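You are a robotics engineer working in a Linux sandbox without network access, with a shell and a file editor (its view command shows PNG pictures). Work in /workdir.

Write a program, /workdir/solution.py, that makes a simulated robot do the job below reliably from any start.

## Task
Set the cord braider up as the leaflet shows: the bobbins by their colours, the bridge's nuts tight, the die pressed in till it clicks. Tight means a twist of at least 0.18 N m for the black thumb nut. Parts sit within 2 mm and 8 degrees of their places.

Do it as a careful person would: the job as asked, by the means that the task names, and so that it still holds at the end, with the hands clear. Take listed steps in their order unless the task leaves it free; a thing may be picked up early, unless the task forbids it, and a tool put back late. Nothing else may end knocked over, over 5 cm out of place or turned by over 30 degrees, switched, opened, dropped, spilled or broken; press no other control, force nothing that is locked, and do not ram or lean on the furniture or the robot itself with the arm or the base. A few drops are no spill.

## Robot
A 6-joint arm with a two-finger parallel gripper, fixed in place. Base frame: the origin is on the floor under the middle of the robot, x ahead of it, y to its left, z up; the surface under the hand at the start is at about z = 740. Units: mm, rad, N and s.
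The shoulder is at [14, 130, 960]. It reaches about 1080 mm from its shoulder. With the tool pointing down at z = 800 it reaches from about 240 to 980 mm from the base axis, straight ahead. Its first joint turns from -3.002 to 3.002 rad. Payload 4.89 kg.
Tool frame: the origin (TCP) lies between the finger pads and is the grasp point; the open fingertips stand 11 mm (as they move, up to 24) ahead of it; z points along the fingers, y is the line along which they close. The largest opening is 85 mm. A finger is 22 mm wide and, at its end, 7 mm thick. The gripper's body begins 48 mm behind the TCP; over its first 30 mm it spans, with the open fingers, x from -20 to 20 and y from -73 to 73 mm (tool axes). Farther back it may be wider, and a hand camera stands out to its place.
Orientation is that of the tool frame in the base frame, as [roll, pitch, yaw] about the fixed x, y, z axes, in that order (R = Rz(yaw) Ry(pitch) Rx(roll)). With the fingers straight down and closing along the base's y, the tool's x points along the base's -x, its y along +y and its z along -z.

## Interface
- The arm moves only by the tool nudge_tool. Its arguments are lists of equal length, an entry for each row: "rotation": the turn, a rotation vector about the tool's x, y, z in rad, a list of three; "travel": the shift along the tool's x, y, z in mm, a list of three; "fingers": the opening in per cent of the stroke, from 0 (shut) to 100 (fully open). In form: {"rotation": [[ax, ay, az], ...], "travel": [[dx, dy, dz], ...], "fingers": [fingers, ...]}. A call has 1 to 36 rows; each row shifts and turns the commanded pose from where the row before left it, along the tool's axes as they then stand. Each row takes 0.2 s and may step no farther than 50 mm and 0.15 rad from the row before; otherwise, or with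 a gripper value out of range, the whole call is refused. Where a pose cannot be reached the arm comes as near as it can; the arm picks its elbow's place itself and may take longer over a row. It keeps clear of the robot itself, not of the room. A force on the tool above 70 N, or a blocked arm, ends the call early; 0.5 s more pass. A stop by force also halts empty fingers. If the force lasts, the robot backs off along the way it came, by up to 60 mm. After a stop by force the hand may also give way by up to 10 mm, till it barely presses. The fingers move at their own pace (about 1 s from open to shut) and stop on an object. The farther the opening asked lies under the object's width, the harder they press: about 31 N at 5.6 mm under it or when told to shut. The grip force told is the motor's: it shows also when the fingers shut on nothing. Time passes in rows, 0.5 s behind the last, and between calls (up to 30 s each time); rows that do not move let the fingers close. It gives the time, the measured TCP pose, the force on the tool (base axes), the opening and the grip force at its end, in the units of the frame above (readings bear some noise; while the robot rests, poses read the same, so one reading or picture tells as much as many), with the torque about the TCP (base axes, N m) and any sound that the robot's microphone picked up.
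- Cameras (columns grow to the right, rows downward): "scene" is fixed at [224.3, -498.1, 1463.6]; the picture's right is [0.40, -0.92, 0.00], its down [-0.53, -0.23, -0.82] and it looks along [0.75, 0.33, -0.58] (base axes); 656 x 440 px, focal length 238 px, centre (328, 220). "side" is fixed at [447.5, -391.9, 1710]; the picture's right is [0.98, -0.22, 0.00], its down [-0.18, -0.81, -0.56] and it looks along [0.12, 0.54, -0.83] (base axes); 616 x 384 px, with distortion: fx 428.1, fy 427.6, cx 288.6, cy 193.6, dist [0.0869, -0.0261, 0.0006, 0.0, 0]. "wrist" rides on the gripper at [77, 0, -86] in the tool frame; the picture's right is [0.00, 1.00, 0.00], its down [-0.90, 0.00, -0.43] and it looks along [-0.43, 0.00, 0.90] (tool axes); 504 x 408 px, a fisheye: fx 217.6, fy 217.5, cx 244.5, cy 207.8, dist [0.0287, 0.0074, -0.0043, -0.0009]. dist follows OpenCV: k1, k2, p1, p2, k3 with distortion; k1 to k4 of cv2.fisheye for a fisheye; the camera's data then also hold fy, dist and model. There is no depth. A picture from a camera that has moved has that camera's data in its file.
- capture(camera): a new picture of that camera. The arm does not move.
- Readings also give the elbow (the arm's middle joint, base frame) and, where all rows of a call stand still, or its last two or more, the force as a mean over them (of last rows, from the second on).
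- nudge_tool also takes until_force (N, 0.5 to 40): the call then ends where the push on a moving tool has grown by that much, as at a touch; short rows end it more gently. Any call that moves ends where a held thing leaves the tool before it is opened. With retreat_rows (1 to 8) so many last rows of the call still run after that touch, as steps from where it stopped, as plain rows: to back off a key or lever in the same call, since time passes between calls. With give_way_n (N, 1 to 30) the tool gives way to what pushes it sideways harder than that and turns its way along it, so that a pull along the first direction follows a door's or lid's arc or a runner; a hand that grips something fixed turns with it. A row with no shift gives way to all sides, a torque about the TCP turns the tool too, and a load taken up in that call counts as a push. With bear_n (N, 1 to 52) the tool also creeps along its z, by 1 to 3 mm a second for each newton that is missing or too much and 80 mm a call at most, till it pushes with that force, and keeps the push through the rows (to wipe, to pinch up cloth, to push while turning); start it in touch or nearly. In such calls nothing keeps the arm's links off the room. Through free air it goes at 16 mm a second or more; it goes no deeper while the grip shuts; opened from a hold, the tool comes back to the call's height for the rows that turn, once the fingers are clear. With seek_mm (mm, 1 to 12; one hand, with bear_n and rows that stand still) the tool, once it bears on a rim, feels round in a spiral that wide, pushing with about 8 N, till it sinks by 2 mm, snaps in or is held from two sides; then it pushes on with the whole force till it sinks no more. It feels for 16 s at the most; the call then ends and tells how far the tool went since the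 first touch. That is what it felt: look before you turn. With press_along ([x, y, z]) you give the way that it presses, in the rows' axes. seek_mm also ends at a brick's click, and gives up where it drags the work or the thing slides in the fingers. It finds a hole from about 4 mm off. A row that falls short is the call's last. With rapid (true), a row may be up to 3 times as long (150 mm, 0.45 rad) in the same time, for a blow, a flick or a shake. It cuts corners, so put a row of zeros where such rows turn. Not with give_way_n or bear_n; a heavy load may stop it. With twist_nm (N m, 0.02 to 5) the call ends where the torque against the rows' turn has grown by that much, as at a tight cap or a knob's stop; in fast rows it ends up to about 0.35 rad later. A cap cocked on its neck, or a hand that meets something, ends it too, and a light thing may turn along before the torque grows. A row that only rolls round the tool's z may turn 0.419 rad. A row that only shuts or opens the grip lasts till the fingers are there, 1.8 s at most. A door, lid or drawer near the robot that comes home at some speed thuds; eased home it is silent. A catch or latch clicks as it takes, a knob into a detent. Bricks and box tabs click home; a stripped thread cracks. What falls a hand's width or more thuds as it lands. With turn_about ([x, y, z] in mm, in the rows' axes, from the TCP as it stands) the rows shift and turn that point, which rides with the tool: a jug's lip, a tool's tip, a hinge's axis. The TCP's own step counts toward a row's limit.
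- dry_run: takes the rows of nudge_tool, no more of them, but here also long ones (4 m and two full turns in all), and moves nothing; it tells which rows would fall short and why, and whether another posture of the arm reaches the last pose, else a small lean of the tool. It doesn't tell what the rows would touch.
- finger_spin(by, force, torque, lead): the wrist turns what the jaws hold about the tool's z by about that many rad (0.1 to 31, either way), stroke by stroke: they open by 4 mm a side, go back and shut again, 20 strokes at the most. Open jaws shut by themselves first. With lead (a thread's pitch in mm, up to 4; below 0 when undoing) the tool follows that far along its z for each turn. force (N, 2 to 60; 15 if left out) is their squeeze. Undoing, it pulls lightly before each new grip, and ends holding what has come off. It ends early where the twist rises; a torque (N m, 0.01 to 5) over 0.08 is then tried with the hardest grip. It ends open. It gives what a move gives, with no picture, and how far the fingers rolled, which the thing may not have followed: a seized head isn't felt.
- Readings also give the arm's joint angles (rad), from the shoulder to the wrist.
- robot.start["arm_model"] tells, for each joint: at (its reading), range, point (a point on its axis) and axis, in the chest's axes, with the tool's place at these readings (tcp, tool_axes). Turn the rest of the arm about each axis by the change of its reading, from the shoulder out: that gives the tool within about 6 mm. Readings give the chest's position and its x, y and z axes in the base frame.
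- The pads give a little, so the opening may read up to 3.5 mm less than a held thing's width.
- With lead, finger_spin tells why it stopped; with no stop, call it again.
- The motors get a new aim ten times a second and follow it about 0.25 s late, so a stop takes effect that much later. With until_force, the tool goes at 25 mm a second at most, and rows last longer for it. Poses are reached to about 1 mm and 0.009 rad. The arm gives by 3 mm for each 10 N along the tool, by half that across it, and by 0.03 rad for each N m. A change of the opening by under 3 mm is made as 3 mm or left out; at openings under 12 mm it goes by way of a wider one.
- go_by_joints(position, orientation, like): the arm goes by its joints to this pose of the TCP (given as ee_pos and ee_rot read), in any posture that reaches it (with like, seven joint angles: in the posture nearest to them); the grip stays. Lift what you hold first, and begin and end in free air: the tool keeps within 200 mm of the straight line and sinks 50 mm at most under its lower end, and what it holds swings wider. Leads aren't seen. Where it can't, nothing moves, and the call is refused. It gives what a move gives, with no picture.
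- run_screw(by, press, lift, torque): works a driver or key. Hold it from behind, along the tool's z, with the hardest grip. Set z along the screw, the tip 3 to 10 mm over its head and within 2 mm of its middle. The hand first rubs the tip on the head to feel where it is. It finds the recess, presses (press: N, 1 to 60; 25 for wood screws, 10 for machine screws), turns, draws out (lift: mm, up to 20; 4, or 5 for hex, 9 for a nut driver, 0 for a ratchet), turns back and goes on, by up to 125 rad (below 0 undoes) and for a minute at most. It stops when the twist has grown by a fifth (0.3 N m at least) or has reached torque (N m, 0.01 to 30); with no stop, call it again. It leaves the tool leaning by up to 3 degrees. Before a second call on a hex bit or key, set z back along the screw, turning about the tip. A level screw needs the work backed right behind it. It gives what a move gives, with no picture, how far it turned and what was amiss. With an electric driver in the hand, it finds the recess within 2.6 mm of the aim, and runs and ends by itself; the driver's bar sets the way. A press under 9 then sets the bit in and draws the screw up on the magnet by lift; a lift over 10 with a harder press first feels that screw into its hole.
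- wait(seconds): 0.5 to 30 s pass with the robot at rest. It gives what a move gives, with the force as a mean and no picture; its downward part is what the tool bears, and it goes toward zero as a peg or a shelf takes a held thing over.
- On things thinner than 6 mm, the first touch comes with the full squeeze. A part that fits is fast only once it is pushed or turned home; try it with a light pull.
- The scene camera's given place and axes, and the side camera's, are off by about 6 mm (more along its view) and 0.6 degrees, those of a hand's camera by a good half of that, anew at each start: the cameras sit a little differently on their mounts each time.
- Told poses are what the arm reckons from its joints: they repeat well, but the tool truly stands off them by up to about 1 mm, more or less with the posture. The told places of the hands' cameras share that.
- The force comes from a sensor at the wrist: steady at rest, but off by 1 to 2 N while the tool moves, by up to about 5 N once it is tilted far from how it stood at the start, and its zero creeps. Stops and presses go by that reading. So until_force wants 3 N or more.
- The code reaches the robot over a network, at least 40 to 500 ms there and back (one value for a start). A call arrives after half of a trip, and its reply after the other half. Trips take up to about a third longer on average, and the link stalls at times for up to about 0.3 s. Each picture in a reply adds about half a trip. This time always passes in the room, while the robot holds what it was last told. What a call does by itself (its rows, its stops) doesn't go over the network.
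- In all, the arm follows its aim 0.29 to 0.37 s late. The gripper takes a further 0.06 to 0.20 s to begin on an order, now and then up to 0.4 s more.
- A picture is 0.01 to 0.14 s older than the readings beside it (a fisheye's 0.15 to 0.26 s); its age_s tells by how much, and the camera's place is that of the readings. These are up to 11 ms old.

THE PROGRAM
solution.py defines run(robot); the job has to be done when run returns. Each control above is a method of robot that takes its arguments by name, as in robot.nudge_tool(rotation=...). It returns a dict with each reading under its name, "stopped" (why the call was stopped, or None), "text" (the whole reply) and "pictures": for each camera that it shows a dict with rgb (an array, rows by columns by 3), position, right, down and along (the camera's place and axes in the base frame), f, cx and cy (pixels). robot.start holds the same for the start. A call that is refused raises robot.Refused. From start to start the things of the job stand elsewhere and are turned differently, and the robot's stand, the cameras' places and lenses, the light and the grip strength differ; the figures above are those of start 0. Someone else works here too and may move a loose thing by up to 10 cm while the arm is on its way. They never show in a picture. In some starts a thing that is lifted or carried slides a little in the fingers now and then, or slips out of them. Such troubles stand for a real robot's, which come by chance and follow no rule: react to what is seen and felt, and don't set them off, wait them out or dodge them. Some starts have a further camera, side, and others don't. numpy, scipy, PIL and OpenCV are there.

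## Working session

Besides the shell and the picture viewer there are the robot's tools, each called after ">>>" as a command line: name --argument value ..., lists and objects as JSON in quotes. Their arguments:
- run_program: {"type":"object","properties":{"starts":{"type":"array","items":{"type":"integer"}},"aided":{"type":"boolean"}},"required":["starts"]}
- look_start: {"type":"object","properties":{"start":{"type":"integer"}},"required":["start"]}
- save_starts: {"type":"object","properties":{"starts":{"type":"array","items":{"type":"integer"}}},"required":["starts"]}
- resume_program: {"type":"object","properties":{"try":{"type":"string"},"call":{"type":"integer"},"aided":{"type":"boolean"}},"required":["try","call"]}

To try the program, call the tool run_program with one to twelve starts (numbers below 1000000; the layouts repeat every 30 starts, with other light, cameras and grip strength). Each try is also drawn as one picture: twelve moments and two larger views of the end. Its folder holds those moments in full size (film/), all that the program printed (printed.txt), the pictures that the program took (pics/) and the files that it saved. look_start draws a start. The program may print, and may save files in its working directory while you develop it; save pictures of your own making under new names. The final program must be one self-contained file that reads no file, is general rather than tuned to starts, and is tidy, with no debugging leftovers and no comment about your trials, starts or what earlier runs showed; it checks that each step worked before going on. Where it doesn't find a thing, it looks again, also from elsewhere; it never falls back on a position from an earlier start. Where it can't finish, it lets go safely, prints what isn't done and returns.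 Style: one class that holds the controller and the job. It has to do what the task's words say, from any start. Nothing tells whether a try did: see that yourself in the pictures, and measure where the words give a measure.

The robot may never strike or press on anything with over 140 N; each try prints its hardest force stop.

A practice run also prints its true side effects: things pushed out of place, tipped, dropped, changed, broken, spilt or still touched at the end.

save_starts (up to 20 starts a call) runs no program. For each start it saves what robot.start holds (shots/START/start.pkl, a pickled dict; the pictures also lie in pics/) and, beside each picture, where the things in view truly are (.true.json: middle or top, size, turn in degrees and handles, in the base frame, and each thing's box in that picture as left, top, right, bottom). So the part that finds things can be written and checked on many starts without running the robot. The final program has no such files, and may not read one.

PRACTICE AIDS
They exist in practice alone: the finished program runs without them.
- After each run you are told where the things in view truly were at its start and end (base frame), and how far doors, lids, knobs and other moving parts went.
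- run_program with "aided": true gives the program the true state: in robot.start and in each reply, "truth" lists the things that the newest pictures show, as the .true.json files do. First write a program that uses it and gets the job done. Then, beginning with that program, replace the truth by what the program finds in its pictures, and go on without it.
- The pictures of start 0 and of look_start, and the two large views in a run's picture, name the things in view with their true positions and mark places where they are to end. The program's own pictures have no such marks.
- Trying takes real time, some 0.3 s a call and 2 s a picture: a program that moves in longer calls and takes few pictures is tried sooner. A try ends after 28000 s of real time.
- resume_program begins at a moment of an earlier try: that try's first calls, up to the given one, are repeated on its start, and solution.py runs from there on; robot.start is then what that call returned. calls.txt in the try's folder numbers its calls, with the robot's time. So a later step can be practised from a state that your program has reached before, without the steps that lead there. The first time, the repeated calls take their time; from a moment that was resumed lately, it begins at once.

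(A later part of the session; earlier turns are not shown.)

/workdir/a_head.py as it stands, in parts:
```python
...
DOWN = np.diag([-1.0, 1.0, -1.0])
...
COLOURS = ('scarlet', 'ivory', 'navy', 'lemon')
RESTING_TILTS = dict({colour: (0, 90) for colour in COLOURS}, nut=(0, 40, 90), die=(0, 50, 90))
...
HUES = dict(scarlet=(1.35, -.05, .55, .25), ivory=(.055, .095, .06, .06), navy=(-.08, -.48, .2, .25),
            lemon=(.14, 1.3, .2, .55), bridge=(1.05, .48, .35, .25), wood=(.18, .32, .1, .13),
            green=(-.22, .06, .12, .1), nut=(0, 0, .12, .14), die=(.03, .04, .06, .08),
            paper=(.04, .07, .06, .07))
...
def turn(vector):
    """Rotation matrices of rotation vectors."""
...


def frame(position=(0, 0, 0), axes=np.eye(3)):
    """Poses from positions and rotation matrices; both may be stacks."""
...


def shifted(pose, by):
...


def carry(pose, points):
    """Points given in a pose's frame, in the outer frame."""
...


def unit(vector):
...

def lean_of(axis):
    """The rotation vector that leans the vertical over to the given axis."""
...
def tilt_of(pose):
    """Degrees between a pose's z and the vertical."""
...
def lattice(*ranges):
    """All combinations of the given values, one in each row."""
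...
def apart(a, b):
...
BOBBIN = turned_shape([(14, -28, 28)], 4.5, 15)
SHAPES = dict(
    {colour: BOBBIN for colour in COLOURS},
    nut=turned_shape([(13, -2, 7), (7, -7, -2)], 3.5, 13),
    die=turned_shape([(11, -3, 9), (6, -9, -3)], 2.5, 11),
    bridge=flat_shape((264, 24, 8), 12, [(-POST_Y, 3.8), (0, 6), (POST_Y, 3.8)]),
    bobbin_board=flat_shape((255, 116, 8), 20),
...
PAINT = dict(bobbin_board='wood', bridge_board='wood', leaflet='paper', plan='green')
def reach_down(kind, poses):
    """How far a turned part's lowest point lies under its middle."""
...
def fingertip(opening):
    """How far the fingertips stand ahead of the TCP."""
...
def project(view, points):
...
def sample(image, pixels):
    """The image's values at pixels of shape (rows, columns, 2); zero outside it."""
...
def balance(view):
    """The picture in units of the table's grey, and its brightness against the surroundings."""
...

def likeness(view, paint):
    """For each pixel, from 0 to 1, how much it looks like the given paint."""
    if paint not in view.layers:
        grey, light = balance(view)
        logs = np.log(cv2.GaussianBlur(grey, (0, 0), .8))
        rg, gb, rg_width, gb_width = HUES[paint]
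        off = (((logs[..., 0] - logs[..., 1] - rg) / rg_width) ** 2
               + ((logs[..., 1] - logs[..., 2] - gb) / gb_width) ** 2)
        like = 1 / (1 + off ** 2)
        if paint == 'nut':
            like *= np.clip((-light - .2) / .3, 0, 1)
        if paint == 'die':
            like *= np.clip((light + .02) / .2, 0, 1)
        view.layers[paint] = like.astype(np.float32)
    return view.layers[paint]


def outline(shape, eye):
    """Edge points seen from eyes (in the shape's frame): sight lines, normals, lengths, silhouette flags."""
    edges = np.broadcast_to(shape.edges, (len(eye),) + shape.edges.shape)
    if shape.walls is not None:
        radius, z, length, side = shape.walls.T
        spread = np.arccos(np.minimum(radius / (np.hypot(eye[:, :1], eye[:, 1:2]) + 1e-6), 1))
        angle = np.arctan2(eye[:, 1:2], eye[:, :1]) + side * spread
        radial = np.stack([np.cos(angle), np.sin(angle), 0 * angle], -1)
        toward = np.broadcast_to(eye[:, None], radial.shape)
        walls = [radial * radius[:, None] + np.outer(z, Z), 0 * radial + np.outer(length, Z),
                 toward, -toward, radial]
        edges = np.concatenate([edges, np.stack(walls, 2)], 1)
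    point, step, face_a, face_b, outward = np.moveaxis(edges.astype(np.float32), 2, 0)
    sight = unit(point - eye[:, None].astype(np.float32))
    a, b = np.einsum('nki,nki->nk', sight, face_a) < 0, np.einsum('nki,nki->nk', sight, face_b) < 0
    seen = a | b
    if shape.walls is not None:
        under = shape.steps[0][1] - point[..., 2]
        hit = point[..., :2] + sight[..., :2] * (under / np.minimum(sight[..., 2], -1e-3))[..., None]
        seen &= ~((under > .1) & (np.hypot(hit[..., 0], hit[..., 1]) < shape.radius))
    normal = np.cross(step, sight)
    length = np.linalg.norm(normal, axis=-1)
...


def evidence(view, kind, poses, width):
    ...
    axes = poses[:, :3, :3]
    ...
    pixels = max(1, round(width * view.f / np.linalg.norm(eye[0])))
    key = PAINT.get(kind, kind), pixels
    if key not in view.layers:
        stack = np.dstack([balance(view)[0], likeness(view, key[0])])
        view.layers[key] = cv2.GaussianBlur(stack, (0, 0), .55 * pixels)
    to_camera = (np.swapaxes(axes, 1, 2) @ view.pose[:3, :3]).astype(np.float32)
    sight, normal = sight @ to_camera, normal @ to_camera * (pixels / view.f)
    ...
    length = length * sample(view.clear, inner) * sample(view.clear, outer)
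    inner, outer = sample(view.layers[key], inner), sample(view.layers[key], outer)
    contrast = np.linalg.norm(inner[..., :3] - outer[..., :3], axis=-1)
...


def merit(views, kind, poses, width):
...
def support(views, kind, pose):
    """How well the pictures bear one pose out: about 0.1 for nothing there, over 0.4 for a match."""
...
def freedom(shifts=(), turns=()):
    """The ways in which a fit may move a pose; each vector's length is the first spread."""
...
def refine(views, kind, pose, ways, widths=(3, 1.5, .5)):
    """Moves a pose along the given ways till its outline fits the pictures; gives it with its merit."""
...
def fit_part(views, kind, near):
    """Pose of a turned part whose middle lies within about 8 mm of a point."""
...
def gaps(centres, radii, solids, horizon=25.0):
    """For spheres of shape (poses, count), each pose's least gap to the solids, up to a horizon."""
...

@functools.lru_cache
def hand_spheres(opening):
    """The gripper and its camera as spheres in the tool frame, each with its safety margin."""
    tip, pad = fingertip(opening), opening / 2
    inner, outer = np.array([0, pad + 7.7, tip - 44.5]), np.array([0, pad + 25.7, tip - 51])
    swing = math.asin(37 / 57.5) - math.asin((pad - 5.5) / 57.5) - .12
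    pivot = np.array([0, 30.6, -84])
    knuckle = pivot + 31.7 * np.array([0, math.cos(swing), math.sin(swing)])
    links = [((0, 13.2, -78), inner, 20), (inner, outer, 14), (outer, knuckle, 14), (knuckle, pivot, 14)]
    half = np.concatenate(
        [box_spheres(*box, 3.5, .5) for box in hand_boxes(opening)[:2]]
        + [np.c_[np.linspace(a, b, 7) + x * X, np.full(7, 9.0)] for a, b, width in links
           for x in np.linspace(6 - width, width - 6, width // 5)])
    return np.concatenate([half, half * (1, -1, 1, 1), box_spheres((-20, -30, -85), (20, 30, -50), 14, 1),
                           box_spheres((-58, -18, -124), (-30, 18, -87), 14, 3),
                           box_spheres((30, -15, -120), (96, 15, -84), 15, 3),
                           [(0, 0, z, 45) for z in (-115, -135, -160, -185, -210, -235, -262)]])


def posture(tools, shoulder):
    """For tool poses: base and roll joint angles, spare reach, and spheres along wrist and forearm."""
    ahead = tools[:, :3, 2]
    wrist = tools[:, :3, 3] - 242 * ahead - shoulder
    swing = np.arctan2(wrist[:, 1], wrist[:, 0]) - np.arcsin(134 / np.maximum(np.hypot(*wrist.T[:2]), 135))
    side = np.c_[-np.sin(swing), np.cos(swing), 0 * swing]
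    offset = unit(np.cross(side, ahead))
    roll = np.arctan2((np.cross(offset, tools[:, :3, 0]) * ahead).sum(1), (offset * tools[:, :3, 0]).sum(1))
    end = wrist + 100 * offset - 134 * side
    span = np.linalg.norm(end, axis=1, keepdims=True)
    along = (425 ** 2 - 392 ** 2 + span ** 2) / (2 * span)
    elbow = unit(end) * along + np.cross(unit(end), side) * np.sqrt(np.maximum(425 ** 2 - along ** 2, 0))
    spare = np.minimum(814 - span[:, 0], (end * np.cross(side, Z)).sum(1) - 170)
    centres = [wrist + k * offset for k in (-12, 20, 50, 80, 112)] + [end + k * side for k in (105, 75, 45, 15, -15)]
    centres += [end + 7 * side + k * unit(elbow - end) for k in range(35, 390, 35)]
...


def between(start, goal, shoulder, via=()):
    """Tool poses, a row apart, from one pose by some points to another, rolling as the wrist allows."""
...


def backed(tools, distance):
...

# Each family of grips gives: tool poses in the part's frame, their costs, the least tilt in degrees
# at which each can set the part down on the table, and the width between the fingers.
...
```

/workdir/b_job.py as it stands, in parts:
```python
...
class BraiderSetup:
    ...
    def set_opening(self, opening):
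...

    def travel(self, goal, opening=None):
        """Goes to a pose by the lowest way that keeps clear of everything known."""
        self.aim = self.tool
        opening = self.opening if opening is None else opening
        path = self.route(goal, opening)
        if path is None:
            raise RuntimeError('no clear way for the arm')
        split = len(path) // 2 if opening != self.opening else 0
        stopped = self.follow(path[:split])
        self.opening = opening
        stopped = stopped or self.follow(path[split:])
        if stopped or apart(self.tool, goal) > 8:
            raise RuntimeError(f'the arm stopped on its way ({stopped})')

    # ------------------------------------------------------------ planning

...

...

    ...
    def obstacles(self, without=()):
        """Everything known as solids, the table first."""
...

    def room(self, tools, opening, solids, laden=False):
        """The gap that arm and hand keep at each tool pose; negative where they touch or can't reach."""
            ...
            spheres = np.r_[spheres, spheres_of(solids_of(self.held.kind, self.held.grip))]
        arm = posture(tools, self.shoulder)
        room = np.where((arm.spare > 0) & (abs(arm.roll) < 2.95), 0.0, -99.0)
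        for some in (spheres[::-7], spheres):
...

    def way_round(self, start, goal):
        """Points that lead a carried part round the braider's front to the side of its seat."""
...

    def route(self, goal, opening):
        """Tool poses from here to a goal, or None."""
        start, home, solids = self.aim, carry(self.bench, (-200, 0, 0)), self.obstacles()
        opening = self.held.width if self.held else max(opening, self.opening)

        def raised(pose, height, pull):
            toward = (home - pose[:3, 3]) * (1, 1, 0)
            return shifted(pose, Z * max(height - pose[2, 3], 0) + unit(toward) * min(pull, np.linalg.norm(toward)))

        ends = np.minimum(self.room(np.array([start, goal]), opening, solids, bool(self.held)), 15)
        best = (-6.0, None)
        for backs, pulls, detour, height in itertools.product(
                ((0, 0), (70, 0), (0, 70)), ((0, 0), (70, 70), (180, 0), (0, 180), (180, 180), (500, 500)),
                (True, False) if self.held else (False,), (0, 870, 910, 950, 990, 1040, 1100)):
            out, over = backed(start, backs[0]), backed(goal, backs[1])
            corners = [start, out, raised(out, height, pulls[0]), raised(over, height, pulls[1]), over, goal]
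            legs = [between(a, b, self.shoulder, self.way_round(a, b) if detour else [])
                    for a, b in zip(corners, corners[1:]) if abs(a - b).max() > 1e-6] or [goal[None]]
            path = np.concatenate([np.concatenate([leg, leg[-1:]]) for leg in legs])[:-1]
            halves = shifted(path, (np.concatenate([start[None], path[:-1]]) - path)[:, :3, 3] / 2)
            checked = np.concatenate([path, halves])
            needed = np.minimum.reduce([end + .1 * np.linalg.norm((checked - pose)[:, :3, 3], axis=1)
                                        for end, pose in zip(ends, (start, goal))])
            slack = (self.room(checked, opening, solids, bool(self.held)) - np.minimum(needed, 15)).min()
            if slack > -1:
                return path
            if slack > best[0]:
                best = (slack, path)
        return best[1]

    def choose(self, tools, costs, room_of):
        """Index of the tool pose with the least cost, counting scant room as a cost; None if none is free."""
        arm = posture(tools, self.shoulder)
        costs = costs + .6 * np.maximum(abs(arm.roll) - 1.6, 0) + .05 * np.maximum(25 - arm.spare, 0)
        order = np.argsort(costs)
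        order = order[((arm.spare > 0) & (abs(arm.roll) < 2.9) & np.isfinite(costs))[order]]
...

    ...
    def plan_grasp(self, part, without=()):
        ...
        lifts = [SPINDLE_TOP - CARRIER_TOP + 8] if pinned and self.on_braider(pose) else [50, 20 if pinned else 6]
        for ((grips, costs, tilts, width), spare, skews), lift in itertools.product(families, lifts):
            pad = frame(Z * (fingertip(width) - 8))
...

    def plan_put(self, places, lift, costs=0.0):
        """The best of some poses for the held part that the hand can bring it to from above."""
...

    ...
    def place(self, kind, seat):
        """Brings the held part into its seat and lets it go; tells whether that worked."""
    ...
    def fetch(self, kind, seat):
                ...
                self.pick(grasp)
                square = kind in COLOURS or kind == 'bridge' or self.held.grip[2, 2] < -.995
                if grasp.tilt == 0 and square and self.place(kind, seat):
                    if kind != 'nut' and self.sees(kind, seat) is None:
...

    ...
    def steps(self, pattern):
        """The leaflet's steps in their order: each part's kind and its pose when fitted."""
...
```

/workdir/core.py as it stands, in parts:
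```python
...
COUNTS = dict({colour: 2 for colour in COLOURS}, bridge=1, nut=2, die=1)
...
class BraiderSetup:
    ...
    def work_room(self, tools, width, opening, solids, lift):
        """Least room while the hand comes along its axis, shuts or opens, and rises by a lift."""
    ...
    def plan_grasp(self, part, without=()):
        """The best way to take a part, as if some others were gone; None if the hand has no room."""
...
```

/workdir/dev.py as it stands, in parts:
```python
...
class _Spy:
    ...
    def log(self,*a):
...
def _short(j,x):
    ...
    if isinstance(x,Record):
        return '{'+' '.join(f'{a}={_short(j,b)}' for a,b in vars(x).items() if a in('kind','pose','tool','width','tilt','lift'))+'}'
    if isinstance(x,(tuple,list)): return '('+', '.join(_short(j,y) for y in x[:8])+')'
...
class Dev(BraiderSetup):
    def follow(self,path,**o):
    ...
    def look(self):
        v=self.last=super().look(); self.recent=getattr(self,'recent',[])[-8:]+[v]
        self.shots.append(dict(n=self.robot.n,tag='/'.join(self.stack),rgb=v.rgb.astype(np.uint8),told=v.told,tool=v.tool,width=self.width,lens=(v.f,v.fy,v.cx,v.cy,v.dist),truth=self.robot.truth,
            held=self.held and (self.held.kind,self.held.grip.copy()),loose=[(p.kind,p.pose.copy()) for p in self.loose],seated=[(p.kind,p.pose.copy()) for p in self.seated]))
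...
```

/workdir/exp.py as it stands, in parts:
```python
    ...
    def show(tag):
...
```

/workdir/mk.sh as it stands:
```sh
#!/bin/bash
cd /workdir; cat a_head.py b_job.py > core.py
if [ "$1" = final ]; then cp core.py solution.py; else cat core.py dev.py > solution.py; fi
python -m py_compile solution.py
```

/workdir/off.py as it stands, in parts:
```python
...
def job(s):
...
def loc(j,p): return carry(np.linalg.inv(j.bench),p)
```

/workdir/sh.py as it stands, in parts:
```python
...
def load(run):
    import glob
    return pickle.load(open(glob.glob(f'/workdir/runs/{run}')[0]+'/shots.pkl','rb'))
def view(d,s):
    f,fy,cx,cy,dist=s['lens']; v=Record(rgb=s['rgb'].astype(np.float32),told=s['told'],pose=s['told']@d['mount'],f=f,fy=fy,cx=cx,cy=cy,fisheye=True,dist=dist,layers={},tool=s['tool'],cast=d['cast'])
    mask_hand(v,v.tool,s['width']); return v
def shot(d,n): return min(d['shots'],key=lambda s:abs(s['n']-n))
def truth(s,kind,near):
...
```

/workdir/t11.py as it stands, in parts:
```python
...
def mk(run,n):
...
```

View /workdir/pics/x.png

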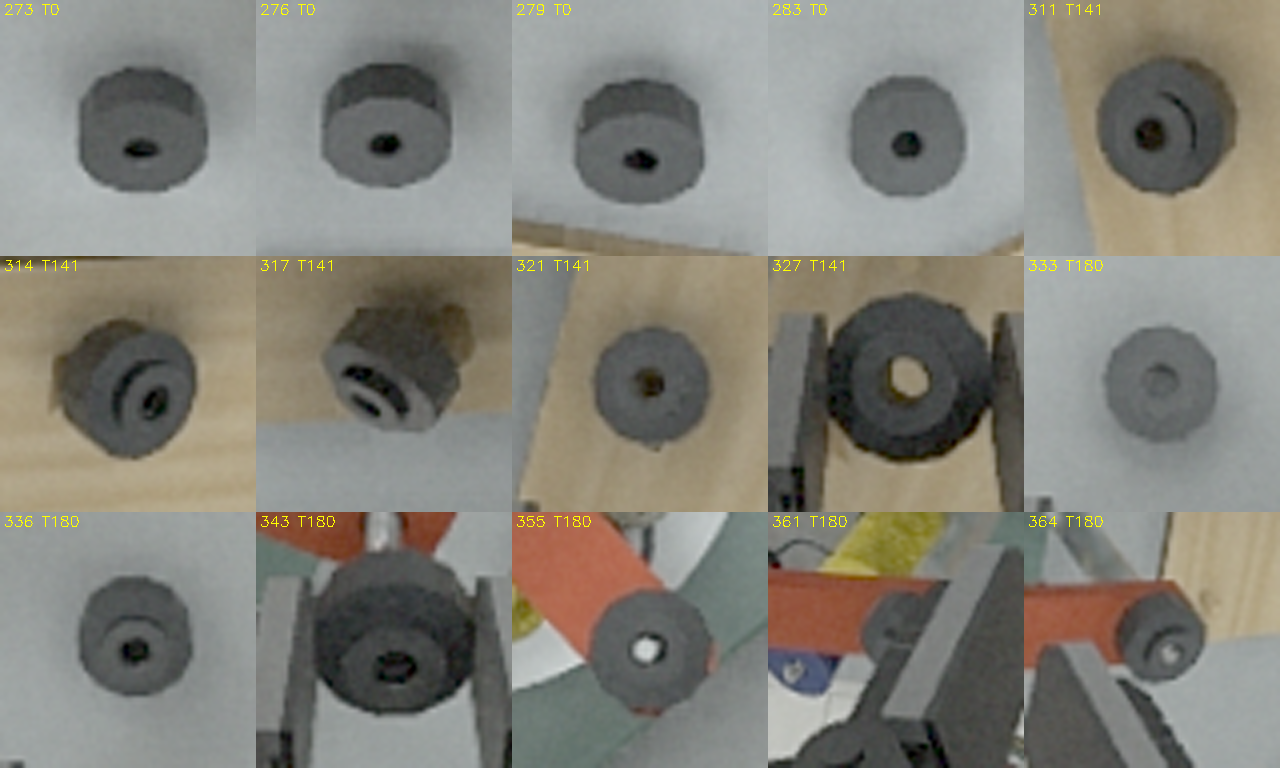

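```bash
cd /workdir && cp a_head.py v/a_head_2.py && cp b_job.py v/b_job_2.py && python - <<'E'
import re
a=open('a_head.py').read()
old=a[a.index('def likeness('):a.index('def outline(')]
new='''def likeness(view, paint):
    """For each pixel, from 0 to 1, how much it looks like the given paint."""
    if view.layers.get('paint') != paint:
        grey, light = balance(view)
        logs = np.log(cv2.GaussianBlur(grey, (0, 0), .8))
        rg, gb, rg_width, gb_width = HUES[paint]
        off = (((logs[..., 0] - logs[..., 1] - rg) / rg_width) ** 2
               + ((logs[..., 1] - logs[..., 2] - gb) / gb_width) ** 2)
        like = 1 / (1 + off ** 2)
        if paint == 'nut':
            like *= np.clip((-light - .2) / .3, 0, 1)
        if paint == 'die':
            like *= np.clip((light + .02) / .2, 0, 1)
        view.layers.update(paint=paint, like=like.astype(np.float32))
    return view.layers['like']


def blurred(view, paint, pixels):
    """The balanced picture and its likeness to a paint, smoothed for edges so many pixels wide."""
    if view.layers.get('blur') != (paint, pixels):
        stack = np.dstack([balance(view)[0], likeness(view, paint)])
        view.layers.update(blur=(paint, pixels), stack=cv2.GaussianBlur(stack, (0, 0), .55 * pixels))
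    return view.layers['stack']


'''
a=a.replace(old,new)
a=a.replace('''    key = PAINT.get(kind, kind), pixels
    if key not in view.layers:
        stack = np.dstack([balance(view)[0], likeness(view, key[0])])
        view.layers[key] = cv2.GaussianBlur(stack, (0, 0), .55 * pixels)
''','''    stack = blurred(view, PAINT.get(kind, kind), pixels)
''').replace("sample(view.layers[key], inner), sample(view.layers[key], outer)","sample(stack, inner), sample(stack, outer)")
old=a[a.index("    centres = [wrist + k * offset"):a.index("def between(")]
new='''    spheres = [(wrist + k * offset - out * side, radius) for k, out, radius in (
        (-12, 0, 46), (20, 0, 46), (50, 0, 46), (80, 0, 46), (122, 0, 50), (85, 35, 46), (112, 35, 48), (100, 65, 46))]
    spheres += [(end + out * side + k * unit(elbow - end), 49 + k / 28)
                for k in range(0, 390, 35) for out in (-26, 7, 40)]
    centres, radii = zip(*spheres)
    return Record(swing=swing, roll=roll, spare=spare, centres=np.stack(centres, 1) + shoulder, radii=np.array(radii))


'''
a=a.replace(old,new)
a=a.replace("[(0, 0, z, 45) for z in (-115, -135, -160, -185, -210, -235, -262)]])","[(0, 0, z, 45) for z in (-115, -135, -160, -185, -210, -235)], [(0, 0, -268, 50)]])")
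open('a_head.py','w').write(a)

b=open('b_job.py').read()
old=b[b.index("    def travel("):b.index("    # ------------------------------------------------------------ planning")]
new='''    def travel(self, goal, opening=None):
        """Goes to a pose by the lowest way that keeps clear of everything known, and sets the opening."""
        self.aim = self.tool
        opening = self.opening if opening is None else opening
        path, split = self.route(goal, opening)
        stopped = self.follow(path[:split])
        if not stopped and opening != self.opening:
            self.set_opening(opening)
        stopped = stopped or self.follow(path[split:])
        if stopped or apart(self.tool, goal) > 8:
            raise RuntimeError(f'the arm stopped on its way ({stopped})')

'''
b=b.replace(old,new)
old=b[b.index("    def route("):b.index("    def choose(")]
new='''    def route(self, goal, opening):
        """Tool poses from here to a goal, and after how many of them there is room to change the opening."""
        start, home, solids = self.aim, carry(self.bench, (-200, 0, 0)), self.obstacles()
        before, after = (self.held.width,) * 2 if self.held else (self.opening, opening)

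        def raised(pose, height, pull):
            toward = (home - pose[:3, 3]) * (1, 1, 0)
            return shifted(pose, Z * max(height - pose[2, 3], 0) + unit(toward) * min(pull, np.linalg.norm(toward)))

        ends = [(pose, self.room(pose[None], width, solids)[0]) for pose, width in ((start, before), (goal, after))]
        best = Record(slack=-4.0, path=None)
        for backs, pulls, detour, height in itertools.product(
                ((0, 0), (70, 0), (0, 70)), ((0, 0), (70, 70), (180, 0), (0, 180), (180, 180), (500, 500)),
                (True, False) if self.held else (False,), (0, 870, 910, 950, 990, 1040, 1100)):
            out, over = backed(start, backs[0]), backed(goal, backs[1])
            corners = [start, out, raised(out, height, pulls[0]), raised(over, height, pulls[1]), over, goal]
            legs = [between(a, b, self.shoulder, self.way_round(a, b) if detour else [])
                    for a, b in zip(corners, corners[1:]) if abs(a - b).max() > 1e-6] or [goal[None]]
            path = np.concatenate([np.concatenate([leg, leg[-1:]]) for leg in legs])[:-1]
            checked = np.repeat(np.concatenate([start[None], path]), 2, 0)[:-1]
            checked[1::2, :3, 3] = (checked[1::2] + path)[:, :3, 3] / 2
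            needed = np.minimum(15, np.minimum(*(room + .1 * np.linalg.norm((checked - pose)[:, :3, 3], axis=1)
                                                 for pose, room in ends)))
            slack = {width: self.room(checked, width, solids) - needed for width in {before, after}}
            slacks = np.minimum(np.minimum.accumulate(slack[before]), np.minimum.accumulate(slack[after][::-1])[::-1])
            slacks = np.minimum(slacks[::2], 0)
            if slacks.max() > best.slack:
                best = Record(slack=slacks.max(), path=path, split=int(slacks.argmax()))
            if best.slack > -1:
                break
        if best.path is None:
            raise RuntimeError('no clear way for the arm')
        return best.path, best.split

'''
b=b.replace(old,new)
b=b.replace("def room(self, tools, opening, solids, laden=False):","def room(self, tools, opening, solids, laden=False):")
b=b.replace("ends = [(pose, self.room(pose[None], width, solids)[0]) for pose, width in ((start, before), (goal, after))]","laden = bool(self.held)\n        ends = [(pose, self.room(pose[None], width, solids, laden)[0]) for pose, width in ((start, before), (goal, after))]")
b=b.replace("slack = {width: self.room(checked, width, solids) - needed","slack = {width: self.room(checked, width, solids, laden) - needed")
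open('b_job.py','w').write(b)
d=open('dev.py').read()
d=d.replace("rgb=v.rgb.astype(np.uint8),","")
open('dev.py','w').write(d)
s=open('sh.py').read()
s=s.replace("    return pickle.load(open(glob.glob(f'/workdir/runs/{run}')[0]+'/shots.pkl','rb'))","    p=glob.glob(f'/workdir/runs/{run}')[0]; d=pickle.load(open(p+'/shots.pkl','rb')); d['path']=p; return d")
s=s.replace("    f,fy,cx,cy,dist=s['lens']; v=Record(rgb=s['rgb'].astype(np.float32)","    rgb=s['rgb'] if 'rgb' in s else cv2.imread(f\"{d['path']}/pics/{s['n']+d.get('off',0):03d}_wrist.png\")[...,::-1]\n    f,fy,cx,cy,dist=s['lens']; v=Record(rgb=rgb.astype(np.float32)")
open('sh.py','w').write(s)
E
./mk.sh; cat t7.py; python - <<'E'
from sh import *
d=load('020_start4'); s=shot(d,311); print(abs(cv2.imread(d['path']+'/pics/311_wrist.png')[...,::-1].astype(int)-s['rgb']).max())
E
```

```text
from off import *
for s in map(int,sys.argv[1:]):
    j=job(s); j.find_furniture(); t=time.time(); j.take_stock(); o=f'{s} {time.time()-t:.0f}s '; t=time.time()
    pickle.dump((j.furniture,j.loose),open(f'v/stock{s}.pkl','wb'))
    if len(j.loose)!=12: o+=f'N={len(j.loose)} '
    for p in sorted(j.loose,key=lambda p:list(COUNTS).index(p.kind)):
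        tr=min([t for t in j.truth if t[0]==p.kind],key=lambda t:np.linalg.norm(t[1]-p.pose[:3,3])); e=np.linalg.norm(tr[1]-p.pose[:3,3]); ti=tilt_of(p.pose); ti=min(ti,180-ti) if p.kind in COLOURS+('bridge',) else ti
        if e>4.5 or abs(ti-tr[2])>12 or p.kind=='bridge': o+=f'[{p.kind} e{(p.pose[:3,3]-tr[1]).round(1)} T{ti:.0f}/{tr[2]}] '
        g=j.plan_grasp(p)
        if g is None:
            o+=f'NONE:{p.kind}{loc(j,p.pose[:3,3]).round().astype(int)}T{ti:.0f} alone:{j.plan_grasp(p,j.loose) is not None} '
        else:
            lean=180-tilt_of(g.tool); beta=np.degrees(np.arccos(np.clip(-g.tool[:3,2]@g.pose[:3,2],-1,1)))
            rm=j.work_room(g.tool[None],g.width,g.opening,j.obstacles([p]),g.lift)[0]
            if g.tilt>0 or rm<1 or lean>50 or g.lift<50 or g.opening-g.width!=11: o+=f'{p.kind[:3]}T{ti:.0f}:l{lean:.0f}b{beta:.0f}w{g.width}+{g.opening-g.width}^{g.lift}>{g.tilt:.0f}r{rm:.1f} '
        j.loose=[q for q in j.loose if q is not p]
    print(o,f'{time.time()-t:.0f}s',flush=True)[ WARN:0@0.300] global loadsave.cpp:275 findDecoder imread_('/workdir/runs/020_start4/pics/311_wrist.png'): can't open/read file: check file path/integrity
Traceback (most recent call last):
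  File "<stdin>", line 2, in <module>
TypeError: 'NoneType' object is not subscriptable
```

```bash
cd /workdir && ls runs/020_start4/pics | grep png | tr '\n' ' ' | cut -c1-900; ls runs/020_start4/pics | wc -l; df -h . | tail -1; cat > t13.py <<'E'
from off import *
import resource
for s in map(int,sys.argv[1:]):
    j=job(s); j.furniture,j.loose=pickle.load(open(f'v/stock{s}.pkl','rb')); o=f'{s} '; t=time.time()
    for p in sorted(j.loose,key=lambda p:list(COUNTS).index(p.kind)):
        g=j.plan_grasp(p); ti=tilt_of(p.pose)
        if g is None:
            o+=f'NONE:{p.kind}{loc(j,p.pose[:3,3]).round().astype(int)}T{ti:.0f} alone:{j.plan_grasp(p,j.loose) is not None} '
        else:
            lean=180-tilt_of(g.tool); beta=np.degrees(np.arccos(np.clip(-g.tool[:3,2]@g.pose[:3,2],-1,1)))
            rm=j.work_room(g.tool[None],g.width,g.opening,j.obstacles([p]),g.lift)[0]; sp=posture(g.tool[None],j.shoulder).spare[0]
            if sp<20 or rm<1 or lean>50 or g.lift<50 or g.opening-g.width!=11: o+=f'{p.kind[:3]}T{ti:.0f}:l{lean:.0f}b{beta:.0f}w{g.width}+{g.opening-g.width}^{g.lift}>{g.tilt:.0f}r{rm:.1f}s{sp:.0f} '
        j.loose=[q for q in j.loose if q is not p]
    print(o,f'{time.time()-t:.0f}s',resource.getrusage(0).ru_maxrss//1000,flush=True)
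E
export OMP_NUM_THREADS=1; python t13.py $(seq 0 2 29) > o1.txt & python t13.py $(seq 1 2 29) > o2.txt; wait; sort -n o1.txt o2.txt
```

```text
000_scene.png 000_side.png 000_wrist.png 003_wrist.png 007_wrist.png 011_wrist.png 014_wrist.png 018_wrist.png 022_wrist.png 025_wrist.png 029_wrist.png 034_wrist.png 043_wrist.png 055_wrist.png 059_wrist.png 067_wrist.png 074_wrist.png 078_wrist.png 087_wrist.png 095_wrist.png 098_wrist.png 106_wrist.png 116_wrist.png 119_wrist.png 127_wrist.png 130_wrist.png 138_wrist.png 141_wrist.png 149_wrist.png 157_wrist.png 160_wrist.png 169_wrist.png 175_wrist.png 178_wrist.png 186_wrist.png 192_wrist.png 197_wrist.png 200_wrist.png 203_wrist.png 207_wrist.png 215_wrist.png 218_wrist.png 226_wrist.png 233_wrist.png 236_wrist.png 242_wrist.png 247_wrist.png 250_wrist.png 253_wrist.png 257_wrist.png 265_wrist.png 281_wrist.png 284_wrist.png 287_wrist.png 290_wrist.png 293_wrist.png 297_wrist.png 300_wrist.png 303_wrist.png 306_wrist.png 309_wrist.png 312_wrist.png 315_wrist.png 320_wrist.png 330_w
392
/dev/vda        252G  2.8G   79G   4% /
0  1s 166
1  1s 165
2 navT0:l30b30w30+11^50>0r6.0s4  1s 166
3 navT92:l50b38w30+11^50>0r4.3s228  1s 170
4  1s 169
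5  1s 170
6  1s 171
7  2s 171
8 NONE:navy[238 303 770]T0 alone:False  3s 358
9 navT0:l30b30w30+11^50>0r4.3s10  1s 172
10  1s 358
11  2s 176
12 ivoT91:l31b120w30+11^50>0r0.2s56  2s 358
13  1s 176
14  1s 358
15 navT86:l37b120w30+11^50>0r2.2s13  2s 176
16  1s 358
17  1s 176
18  2s 358
19 navT0:l30b30w30+11^50>0r5.3s5 lemT65:l57b120w30+11^50>0r7.5s200  1s 176
20  1s 358
21  1s 176
22 navT0:l35b35w30+6^50>0r1.7s2 dieT52:l7b45w22+11^50>0r5.3s10  2s 358
23 nutT139:l27b112w26+11^50>90r0.4s319  1s 176
24 ivoT0:l15b15w30+11^50>0r16.2s18  1s 358
25  1s 176
26  1s 358
27  1s 176
28 scaT0:l32b32w30+6^20>0r0.6s1 NONE:navy[233 189 768]T0 alone:False  4s 358
29  1s 176
```

```bash
cd /workdir && python - <<'E'
a=open('a_head.py').read()
old=a[a.index("    spheres = [(wrist + k * offset"):a.index("    centres, radii = zip(*spheres)")]
new='''    back = unit(elbow - end)
    under = np.cross(back, side)
    under *= -np.sign(under[:, 2:])
    spheres = [(wrist + k * offset, 45) for k in (-12, 20, 50, 80, 112)]
    spheres += [(end + k * side, 45) for k in (100, 75, 45, 15, -12)]
    spheres += [(end + 7 * side + k * back, 45 + k / 25) for k in range(35, 390, 35)]
    for angle in np.radians(np.arange(0, 360, 45)):
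        spheres.append((wrist + 135 * offset + 20 * (math.cos(angle) * side + math.sin(angle) * np.cross(side, offset)), 24))
    spheres += [(end + out * side + k * back + min(20 + k / 20, 40 + k) * under, 24)
                for k in range(-20, 300, 18) for out in (-36, -12, 14, 40)]
'''
a=a.replace(old,new)
old=a[a.index("# Each family of grips gives"):]
new='''# Each family of grips holds: tool poses in the part's frame, their costs, the least tilt in degrees at
# which each can set the part down, whether it can seat the part, and the width between the fingers.

def side_grips(kind, step):
    """Grips across a turned part's axis, each at a height on it and with the fingertips a depth beyond."""
    shape, bobbin = SHAPES[kind], kind in COLOURS
    holds = ([(14, 12, 0), (14, 5, 1), (0, 12, 1.5), (0, 5, 2.5), (22, 6, 3), (8, 2, 5), (20, 0, 8), (14, -7, 10)]
             if bobbin else [(sum(shape.steps[0][1:]) / 2, depth, cost)
                             for depth, cost in ((6, 0), (4, 1), (2.5, 2), (1, 4)) if kind == 'nut' or depth < 6])
    spins, pitches, which = lattice(np.arange(0, 360, 2 * step), np.arange(-180, 180, step), range(len(holds))).T
    heights, depths, costs = np.array(holds)[which.astype(int)].T
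    axes = turn(np.outer(np.radians(spins), Z)) @ turn(np.outer(np.radians(pitches), Y)) @ DOWN
    ends = np.where(bobbin & (abs(pitches) > 90), -1, 1)
    grips = frame(np.outer(ends * heights, Z) + (depths - fingertip(2 * shape.radius))[:, None] * axes[:, :, 2], axes)
    pitches, tilts = np.where(ends < 0, 180 - abs(pitches), abs(pitches)), np.full(len(grips), math.inf)
    for tilt in RESTING_TILTS[kind][::-1]:
        lean, rest = np.radians(abs(pitches - tilt)), frame(axes=turn(Y * math.radians(tilt)))
        corner = reach_down(kind, rest) + heights * rest[2, 2] - depths * np.cos(lean) - 11 * np.sin(lean)
        tilts[(lean < math.radians(66 if bobbin else 53)) & (corner > 1.2)] = tilt
    costs = costs + np.where(tilts > 0, 10 + np.minimum(tilts, 180) / 5, 0) + (pitches / 35) ** 2
    costs[(depths <= 0) & ((pitches < 20) | (pitches > 45))] = math.inf
    return Record(grips=grips, costs=costs, tilts=tilts, width=2 * shape.radius,
                  seats=(tilts == 0) & (depths > 0 if bobbin else pitches < 1))


def end_grips():
    """Grips on a lying bobbin's two ends."""
    width = BOBBIN.high - BOBBIN.low
    spins, rolls, depths = lattice((0, math.pi), np.radians(np.arange(-180, 180, 5)), (9, 5, 1, -3)).T
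    axes = turn(np.outer(rolls, Z)) @ turn(X * math.pi / 2) @ turn(np.outer(spins, Z))
    return Record(grips=frame((depths - fingertip(width))[:, None] * axes[:, :, 2], axes), costs=(9 - depths) / 3,
                  tilts=np.full(len(axes), 90), width=width, seats=np.zeros(len(axes), bool))


def bridge_grips():
    """Grips across the bridge's middle, best leaning so that the camera sees one end."""
    width = SHAPES['bridge'].size[1]
    spins, pitches, depths = lattice((0, math.pi), np.radians(np.arange(-45, 46, 2.5)), (7.5, 6, 4.5, 3, 2, 0)).T
    axes = turn(np.outer(spins, Z)) @ turn(np.outer(pitches, Y)) @ DOWN
    return Record(grips=frame((depths - fingertip(width))[:, None] * axes[:, :, 2], axes), width=width,
                  costs=5 * abs(pitches - .3) + (7.5 - depths) / 1.5, tilts=0 * spins, seats=np.ones(len(axes), bool))
'''
a=a.replace(old,new)
open('a_head.py','w').write(a)
b=open('b_job.py').read()
old=b[b.index("        for ((grips, costs, tilts, width), spare, skews), lift in"):b.index("    def plan_put(")]
new='''        for (family, spare, skews), lift in itertools.product(families, lifts):
            width, pad = family.width, frame(Z * (fingertip(family.width) - 8))
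            skewed = pad @ frame(axes=turn(np.outer(skews, X))) @ np.linalg.inv(pad)
            tools = (pose @ family.grips[:, None] @ skewed).reshape(-1, 4, 4)
            lean = 180 - tilt_of(tools)
            costs = (np.add.outer(family.costs, 10 * np.abs(skews)).ravel() + (lean / 35) ** 2 + 6 * abs(tools[:, 2, 1])
                     + np.where((lean > 75) | (abs(tools[:, 2, 1]) > .8), math.inf, 0))
            best = self.choose(tools, costs, lambda i: self.work_room(tools[i], width, width + spare, solids, lift))
            if best is not None:
                index = best // len(skews)
                return Record(part=part, pose=pose, tool=tools[best], grip=np.linalg.inv(family.grips[index]), lift=lift,
                              width=width, opening=width + spare, tilt=family.tilts[index], seats=family.seats[index])
        return None

'''
b=b.replace(old,new)
b=b.replace("""                square = kind in COLOURS or kind == 'bridge' or self.held.grip[2, 2] < -.995
                if grasp.tilt == 0 and square and self.place(kind, seat):""","""                if grasp.seats and self.place(kind, seat):""")
open('b_job.py','w').write(b)
d=open('dev.py').read()
d=d.replace("        self.shots.append(dict(n=","        cv2.imwrite(f's{self.robot.n}.png',v.rgb.astype(np.uint8)[...,::-1])\n        self.shots.append(dict(n=").replace("'tilt','lift'","'tilt','lift','seats'")
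open('dev.py','w').write(d)
s=open('sh.py').read()
s=s.replace("""f"{d['path']}/pics/{s['n']+d.get('off',0):03d}_wrist.png\"""","""f"{d['path']}/s{s['n']}.png\"""")
open('sh.py','w').write(s)
E
./mk.sh; sed -i 's/r{rm:.1f}s{sp:.0f} /r{rm:.1f}s{sp:.0f}{"" if g.seats else "!"} /' t13.py; export OMP_NUM_THREADS=1; python t11.py | cut -c1-60;  python t13.py $(seq 0 2 29) > o1.txt & python t13.py $(seq 1 2 29) > o2.txt; wait; sort -n o1.txt o2.txt | awk 'NF>3'
```

```text
110 spare [40.55] min 13.9 sphere 33 [  10.43 -121.5   949.1
110 spare [3.2] min -4.9 sphere 45 [ -5.09 -99.11 916.95] so
165 spare [38.52] min 18.7 sphere 9 [  15.16 -107.94  973.55
165 spare [13.25] min -2.1 sphere 41 [   3.58 -112.67  933.2
192 spare [41.35] min 13.2 sphere 9 [  12.77 -112.48  968.99
192 spare [18.34] min 15.0 sphere 37 [  16.17 -112.09  948.0
218 spare [42.76] min 14.6 sphere 9 [  11.35 -112.68  970.67
218 spare [14.9] min 1.4 sphere 41 [   1.96 -113.43  937.06]
245 spare [42.96] min 14.8 sphere 9 [  11.17 -112.97  970.95
245 spare [21.34] min 3.7 sphere 37 [  13.22 -119.2   937.73
272 spare [41.88] min 16.2 sphere 9 [  12.25 -113.13  972.24
272 spare [-1.95] min -3.4 sphere 45 [   2.08 -100.7   924.4
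300 spare [41.86] min 17.8 sphere 33 [   9.05 -121.07  953.3
2 navT0:l30b30w30+11^50>0r8.2s11  2s 213
3 navT92:l50b38w30+11^50>0r4.3s228  2s 213
8 navT0:l38b38w30+11^50>0r1.4s2  1s 214
9 navT0:l30b30w30+11^50>0r5.6s10  1s 214
12 ivoT91:l31b120w30+11^50>0r0.2s56  2s 219
15 navT86:l37b120w30+11^50>0r2.2s13  2s 214
19 navT0:l30b30w30+11^50>0r8.8s5 lemT65:l57b120w30+11^50>0r7.5s200  2s 217
22 navT0:l38b38w30+11^50>0r9.1s2! dieT52:l7b45w22+11^50>0r5.3s10!  2s 220
23 nutT139:l27b112w26+11^50>90r0.4s319!  1s 217
24 ivoT0:l15b15w30+11^50>0r16.2s18  2s 220
28 scaT0:l30b30w30+11^50>0r11.9s2! navT0:l36b36w30+12^50>0r0.7s6!  3s 771
```

```bash
cd /workdir && python - <<'E'
a=open('a_head.py').read()
old=a[a.index("def posture("):a.index("def between(")]
new='''@functools.lru_cache
def arm_spheres():
    """Wrist and forearm as spheres: how far each lies along the five ways of a posture, and its radius."""
    rows = [(134, k, 0, 0, 0, 45) for k in (-112, -80, -50, -20, 12)]
    rows += [(134 + 20 * math.cos(a), 35, 20 * math.sin(a), 0, 0, 24) for a in np.radians(np.arange(0, 360, 45))]
    rows += [(k, 0, 0, 0, 0, 45) for k in (100, 75, 45, 15, -12)]
    rows += [(7, 0, 0, k, 0, 45 + k / 25) for k in range(35, 390, 35)]
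    rows += [(out, 0, 0, k, min(20 + k / 20, 40 + k), 24) for k in range(-20, 300, 18) for out in (-36, -12, 14, 40)]
    return np.array(rows)


def posture(tools, shoulder):
    """For tool poses: base and roll joint angles, spare reach, the forearm's end and the ways from it."""
    ahead = tools[:, :3, 2]
    wrist = tools[:, :3, 3] - 242 * ahead - shoulder
    swing = np.arctan2(wrist[:, 1], wrist[:, 0]) - np.arcsin(134 / np.maximum(np.hypot(*wrist.T[:2]), 135))
    side = np.c_[-np.sin(swing), np.cos(swing), 0 * swing]
    offset = unit(np.cross(side, ahead))
    roll = np.arctan2((np.cross(offset, tools[:, :3, 0]) * ahead).sum(1), (offset * tools[:, :3, 0]).sum(1))
    end = wrist + 100 * offset - 134 * side
    span = np.linalg.norm(end, axis=1, keepdims=True)
    along = (425 ** 2 - 392 ** 2 + span ** 2) / (2 * span)
    elbow = unit(end) * along + np.cross(unit(end), side) * np.sqrt(np.maximum(425 ** 2 - along ** 2, 0))
    spare = np.minimum(814 - span[:, 0], (end * np.cross(side, Z)).sum(1) - 170)
    back = unit(elbow - end)
    ways = np.stack([side, offset, np.cross(side, offset), back, np.cross(back, side)], 1)
    return Record(swing=swing, roll=roll, spare=spare, end=end + shoulder, ways=ways)


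'''
a=a.replace(old,new); open('a_head.py','w').write(a)
b=open('b_job.py').read()
old=b[b.index("        arm = posture(tools, self.shoulder)\n        room = np.where"):b.index("    def way_round(")]
new='''        arm, links = posture(tools, self.shoulder), arm_spheres()
        room = np.where((arm.spare > 0) & (abs(arm.roll) < 2.95), 0.0, -99.0)
        for some in (spheres[::-7], spheres):
            able = room > -7
            if able.any():
                centres = [carry(tools[able], some[:, :3]), arm.end[able, None] + links[:, :5] @ arm.ways[able]]
                room[able] = gaps(np.concatenate(centres, 1), np.r_[some[:, 3], links[:, 5]], solids)
        return room

'''
b=b.replace(old,new)
open('b_job.py','w').write(b)
E
./mk.sh; cat > t12.py <<'E'
from t11 import *
d,s,j=mk('020_start28',165)
t=frame((1028.8,356.4,815.9),s['tool'][:3,:3]); a=posture(t[None],j.shoulder); print(a.ways[0], j.room(t[None],36.,j.obstacles(j.loose)))
E
export OMP_NUM_THREADS=1; python t12.py; python t13.py 8 28 22
```

```text
[[-0.13  0.99  0.  ]
 [-0.83 -0.11 -0.55]
 [-0.55 -0.07  0.84]
 [-0.97 -0.13  0.22]
 [-0.22 -0.03 -0.98]] [-2.06]
8 navT0:l38b38w30+11^50>0r1.4s2  1s 166
28 scaT0:l30b30w30+11^50>0r11.9s2! navT0:l36b36w30+12^50>0r0.7s6!  2s 198
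22 navT0:l38b38w30+11^50>0r9.1s2! dieT52:l7b45w22+11^50>0r5.3s10!  1s 198
```

```bash
cd /workdir && cat > fl.py <<'E'
from t11 import *
import glob,os,core
def sets(runs,kinds=('nut','die')):
    for run in runs:
        try: d=load(run)
        except Exception: continue
        sh=d['shots']; i=0
        while i<len(sh):
            if sh[i]['tag'].endswith('inspect'):
                k=i
                while k<len(sh) and k<i+3 and sh[k]['tag'].endswith('inspect') and sh[k]['n']-sh[i]['n']<=5*(k-i): k+=1
                vs=[view(d,s) for s in sh[i:k]]; s=sh[k-1]; i=k
                if len(vs)<2 or not s['loose']: continue
                ax=lambda p:sum(np.linalg.norm(np.cross(p[:3,3]-v.pose[:3,3],v.pose[:3,2])) for v in vs)
                kind,pose=min(s['loose'],key=lambda kp:ax(kp[1]))
                if kind not in kinds: continue
                t=truth(s,kind,pose[:3,3])
                if t is None or np.linalg.norm(t['centre']-pose[:3,3])>15: continue
                yield run,s['n'],kind,pose,t,vs
            else: i+=1
def flipped(kind,pose):
    return pose@frame(Z*sum(SHAPES[kind].steps[0][1:]),turn(X*math.pi))
if __name__=='__main__':
  for run,n,kind,pose,t,vs in sets([os.path.basename(p) for p in sorted(glob.glob('runs/0[12]*')) if os.path.exists(p+'/shots.pkl')]):
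    a=fit_part(vs,kind,pose[:3,3]); ma=merit(vs,kind,a[None],.5)[0]; b=flipped(kind,a); b,mb=refine(vs,kind,b,freedom(np.eye(3),.1*b[:3,:2].T),(1,.5))
    print(run,n,kind,t['tilt'],f'T{tilt_of(a):.0f} {ma:.0f} {support(vs,kind,a):.2f} | T{tilt_of(b):.0f} {mb:.0f} {support(vs,kind,b):.2f}',a[:3,3]-t['centre'])
E
OMP_NUM_THREADS=1 python fl.py
```

```text
018_start0 474 die 90 T94 42 0.65 | T85 5 0.56 [0.14 0.   0.93]
018_start14 321 die 0 T0 34 0.64 | T176 -13 0.53 [ 0.57 -0.41  0.04]
020_start0 242 nut 0 T0 89 0.76 | T179 28 0.61 [0.33 0.11 0.44]
020_start0 273 nut 0 T0 112 0.82 | T179 77 0.70 [ 0.04 -0.15  0.72]
020_start0 303 die 90 T92 -11 0.53 | T84 -38 0.47 [-2.01 -2.98 -0.18]
020_start0 327 die 90 T87 2 0.56 | T83 -51 0.40 [-0.46  0.75  1.04]
020_start16 275 nut 0 T0 12 0.58 | T177 -26 0.51 [-1.67 -0.44 -0.86]
020_start16 307 nut 0 T0 64 0.70 | T179 43 0.64 [-2.81  0.53  0.  ]
020_start16 358 die 5 T4 47 0.67 | T174 1 0.56 [-1.84 -0.37  0.39]
020_start23 211 nut 0 T0 14 0.59 | T176 -18 0.53 [-0.68  0.2  -0.14]
020_start23 242 nut 40 T38 42 0.65 | T142 -24 0.51 [-0.73 -0.42 -0.1 ]
020_start23 290 die 0 T0 50 0.68 | T176 -9 0.54 [-0.81 -0.33  0.65]
020_start28 415 nut 0 T0 39 0.64 | T178 6 0.57 [-0.72  0.37  0.  ]
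020_start28 447 nut 15 T14 31 0.62 | T166 -14 0.53 [-0.42 -0.1  -0.49]
020_start28 493 die 0 T0 54 0.69 | T178 10 0.58 [-0.33  0.09  0.  ]
020_start4 222 nut 0 T0 47 0.66 | T178 8 0.57 [-1.39  1.26 -1.47]
020_start4 279 nut 0 T0 36 0.64 | T180 64 0.67 [-1.76  1.23  0.  ]
020_start4 317 nut 141 T42 -22 0.50 | T131 -30 0.50 [-0.78  3.71 -4.47]
```

```bash
cd /workdir && cat >> fl.py <<'E'
E
cat > fj.py <<'E'
from fl import *
def faces(shape, eye, rays):
    """Which face of a turned part each ray meets, as weights: for each step its end and its wall; then the bore."""
    nearest, weights = np.full(rays.shape[:-1], np.inf), np.zeros(rays.shape[:-1] + (4 * len(shape.steps) + 1,), np.float32)
    square, half = (rays[..., :2] ** 2).sum(-1) + 1e-9, rays[..., :2] @ eye[:2]
    for index, (radius, *ends) in enumerate(shape.steps):
        low, high = np.sort((np.reshape(ends, (2, 1, 1)) - eye[2]) / rays[..., 2], 0)
        root = np.sqrt(np.maximum(half ** 2 - square * (eye[:2] @ eye[:2] - radius ** 2), 0))
        enter = np.maximum(low, (-half - root) / square)
        hit = (enter < np.minimum(high, (root - half) / square)) & (enter < nearest)
        x, y, _ = (eye + rays[hit] * enter[hit, None]).T
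        wall, bore = enter[hit] > low[hit], np.hypot(x, y) < shape.bore
        nearest[hit], weights[hit] = enter[hit], 0
        weights[hit, 4 * index:4 * index + 4] = np.c_[~wall & ~bore, wall, wall * x / radius, wall * y / radius]
        weights[hit, -1] = bore
    return weights, np.isfinite(nearest)
def shading_misfits(view, kind, poses,show=None):
    eye, middle = view.pose[:3, 3], poses[0][:3, 3]
    steps = np.arange(-20, 20.1, .5)
    points = carry(frame(middle, turn(lean_of(unit(eye - middle)))), lattice(steps, steps, [0])).reshape(len(steps), -1, 3)
    pixels = project(view, points)
    casts = [faces(SHAPES[kind], carry(np.linalg.inv(pose), eye), (points - eye) @ pose[:3, :3]) for pose in poses]
    inside = np.all([hit for _, hit in casts] + [sample(view.clear, pixels) > .9], 0)
    inside = cv2.erode(inside.astype(np.uint8), np.ones((7, 7))) > 0
    full = sample(view.rgb, pixels).mean(-1); light=full[inside]; out=[]
    for weights,hit in casts:
        w = cv2.GaussianBlur(weights, (0, 0), 1.5)[inside]
        w=np.c_[w,np.argwhere(inside)/40-1] if GRAD else w
        r=light - w @ np.linalg.lstsq(w, light, rcond=RC)[0]
        out.append((r**2).sum()/(light.mean()**2+1e-9) if len(light) else 0)
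        if show is not None:
            im=np.zeros_like(full); im[inside]=light-r; show.append(im)
    if show is not None: show.append(full)
    return np.array(out)
SHAPES['nut'].bore=3.3; SHAPES['die'].bore=2.5; GRAD=1; RC=1e-2
if __name__=='__main__':
  rows=[]
  runs=sys.argv[1:] or [os.path.basename(p) for p in sorted(glob.glob('runs/0[12]*')) if os.path.exists(p+'/shots.pkl')]
  for run,n,kind,pose,t,vs in sets(runs):
    a=fit_part(vs,kind,pose[:3,3]); ma=merit(vs,kind,a[None],.5)[0]; b=flipped(kind,a); b,mb=refine(vs,kind,b,freedom(np.eye(3),.1*b[:3,:2].T),(1,.5))
    sh=[]; m=np.array([shading_misfits(v,kind,[a,b],sh) for v in vs]); rows.append(np.hstack((sh+[0*sh[0]]*9)[:9]))
    print(run,n,kind,t['tilt'],f'T{tilt_of(a):.0f} {ma:.0f} | T{tilt_of(b):.0f} {mb:.0f}',m.ravel().round(1), f'{np.log(m.sum(0)[1]/m.sum(0)[0]):.2f}')
  im=np.vstack([255*(np.clip(r,0,255)/np.clip(r,0,255).max())**.6 for r in rows[-12:]]).astype(np.uint8); cv2.imwrite('pics/x.png',cv2.resize(im,None,fx=1.3,fy=1.3))
E
OMP_NUM_THREADS=1 python fj.py
```

```text
018_start0 474 die 90 T94 42 | T85 5 [ 9.9 10.5  6.7  4.5  7.  14.6] 0.22
018_start14 321 die 0 T0 34 | T176 -13 [ 8.3 23.1 10.4 26.6  8.6 24.2] 0.99
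020_start0 242 nut 0 T0 89 | T179 28 [17.8 81.   6.2 64.8  9.1 56.2] 1.81
020_start0 273 nut 0 T0 112 | T179 77 [ 10.2  76.2   6.   44.1  25.4 102.6] 1.68
020_start0 303 die 90 T92 -11 | T84 -38 [10.7 10.4 19.1 15.8 60.1 57.6] -0.07
020_start0 327 die 90 T87 2 | T83 -51 [ 0.5  0.6 20.7 15.4  1.4  2.4] -0.21
020_start16 275 nut 0 T0 12 | T177 -26 [ 7.8 37.6  3.7 39.8  9.8 67.3] 1.92
020_start16 307 nut 0 T0 64 | T179 43 [11.  31.   5.  56.9 22.8 62.8] 1.36
020_start16 358 die 5 T4 47 | T174 1 [ 5.8 12.8 11.6 19.2  6.  18.1] 0.76
020_start23 211 nut 0 T0 14 | T176 -18 [ 8.9 59.7  6.9 34.1 12.8 51.9] 1.63
020_start23 242 nut 40 T38 42 | T142 -24 [ 5.2 53.8 12.2 52.1 13.1 12.6] 1.36
020_start23 290 die 0 T0 50 | T176 -9 [ 4.  12.2  5.9 19.6  2.7 11.9] 1.24
020_start28 415 nut 0 T0 39 | T178 6 [12.9 54.2 14.9 60.5 14.1 69.7] 1.48
020_start28 447 nut 15 T14 31 | T166 -14 [25.  31.   4.8 51.3  5.1 56.8] 1.38
020_start28 493 die 0 T0 54 | T178 10 [ 5.8 16.3 23.5 25.   5.  20.9] 0.59
020_start4 222 nut 0 T0 47 | T178 8 [ 14.4  61.1  11.9  69.8  11.2 100.1] 1.82
020_start4 279 nut 0 T0 36 | T180 64 [38.9 57.9 53.7 81.8 31.1 70.3] 0.53
020_start4 317 nut 141 T42 -22 | T131 -30 [ 53.3  54.9 202.9 196.7 154.4 206.3] 0.11
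```

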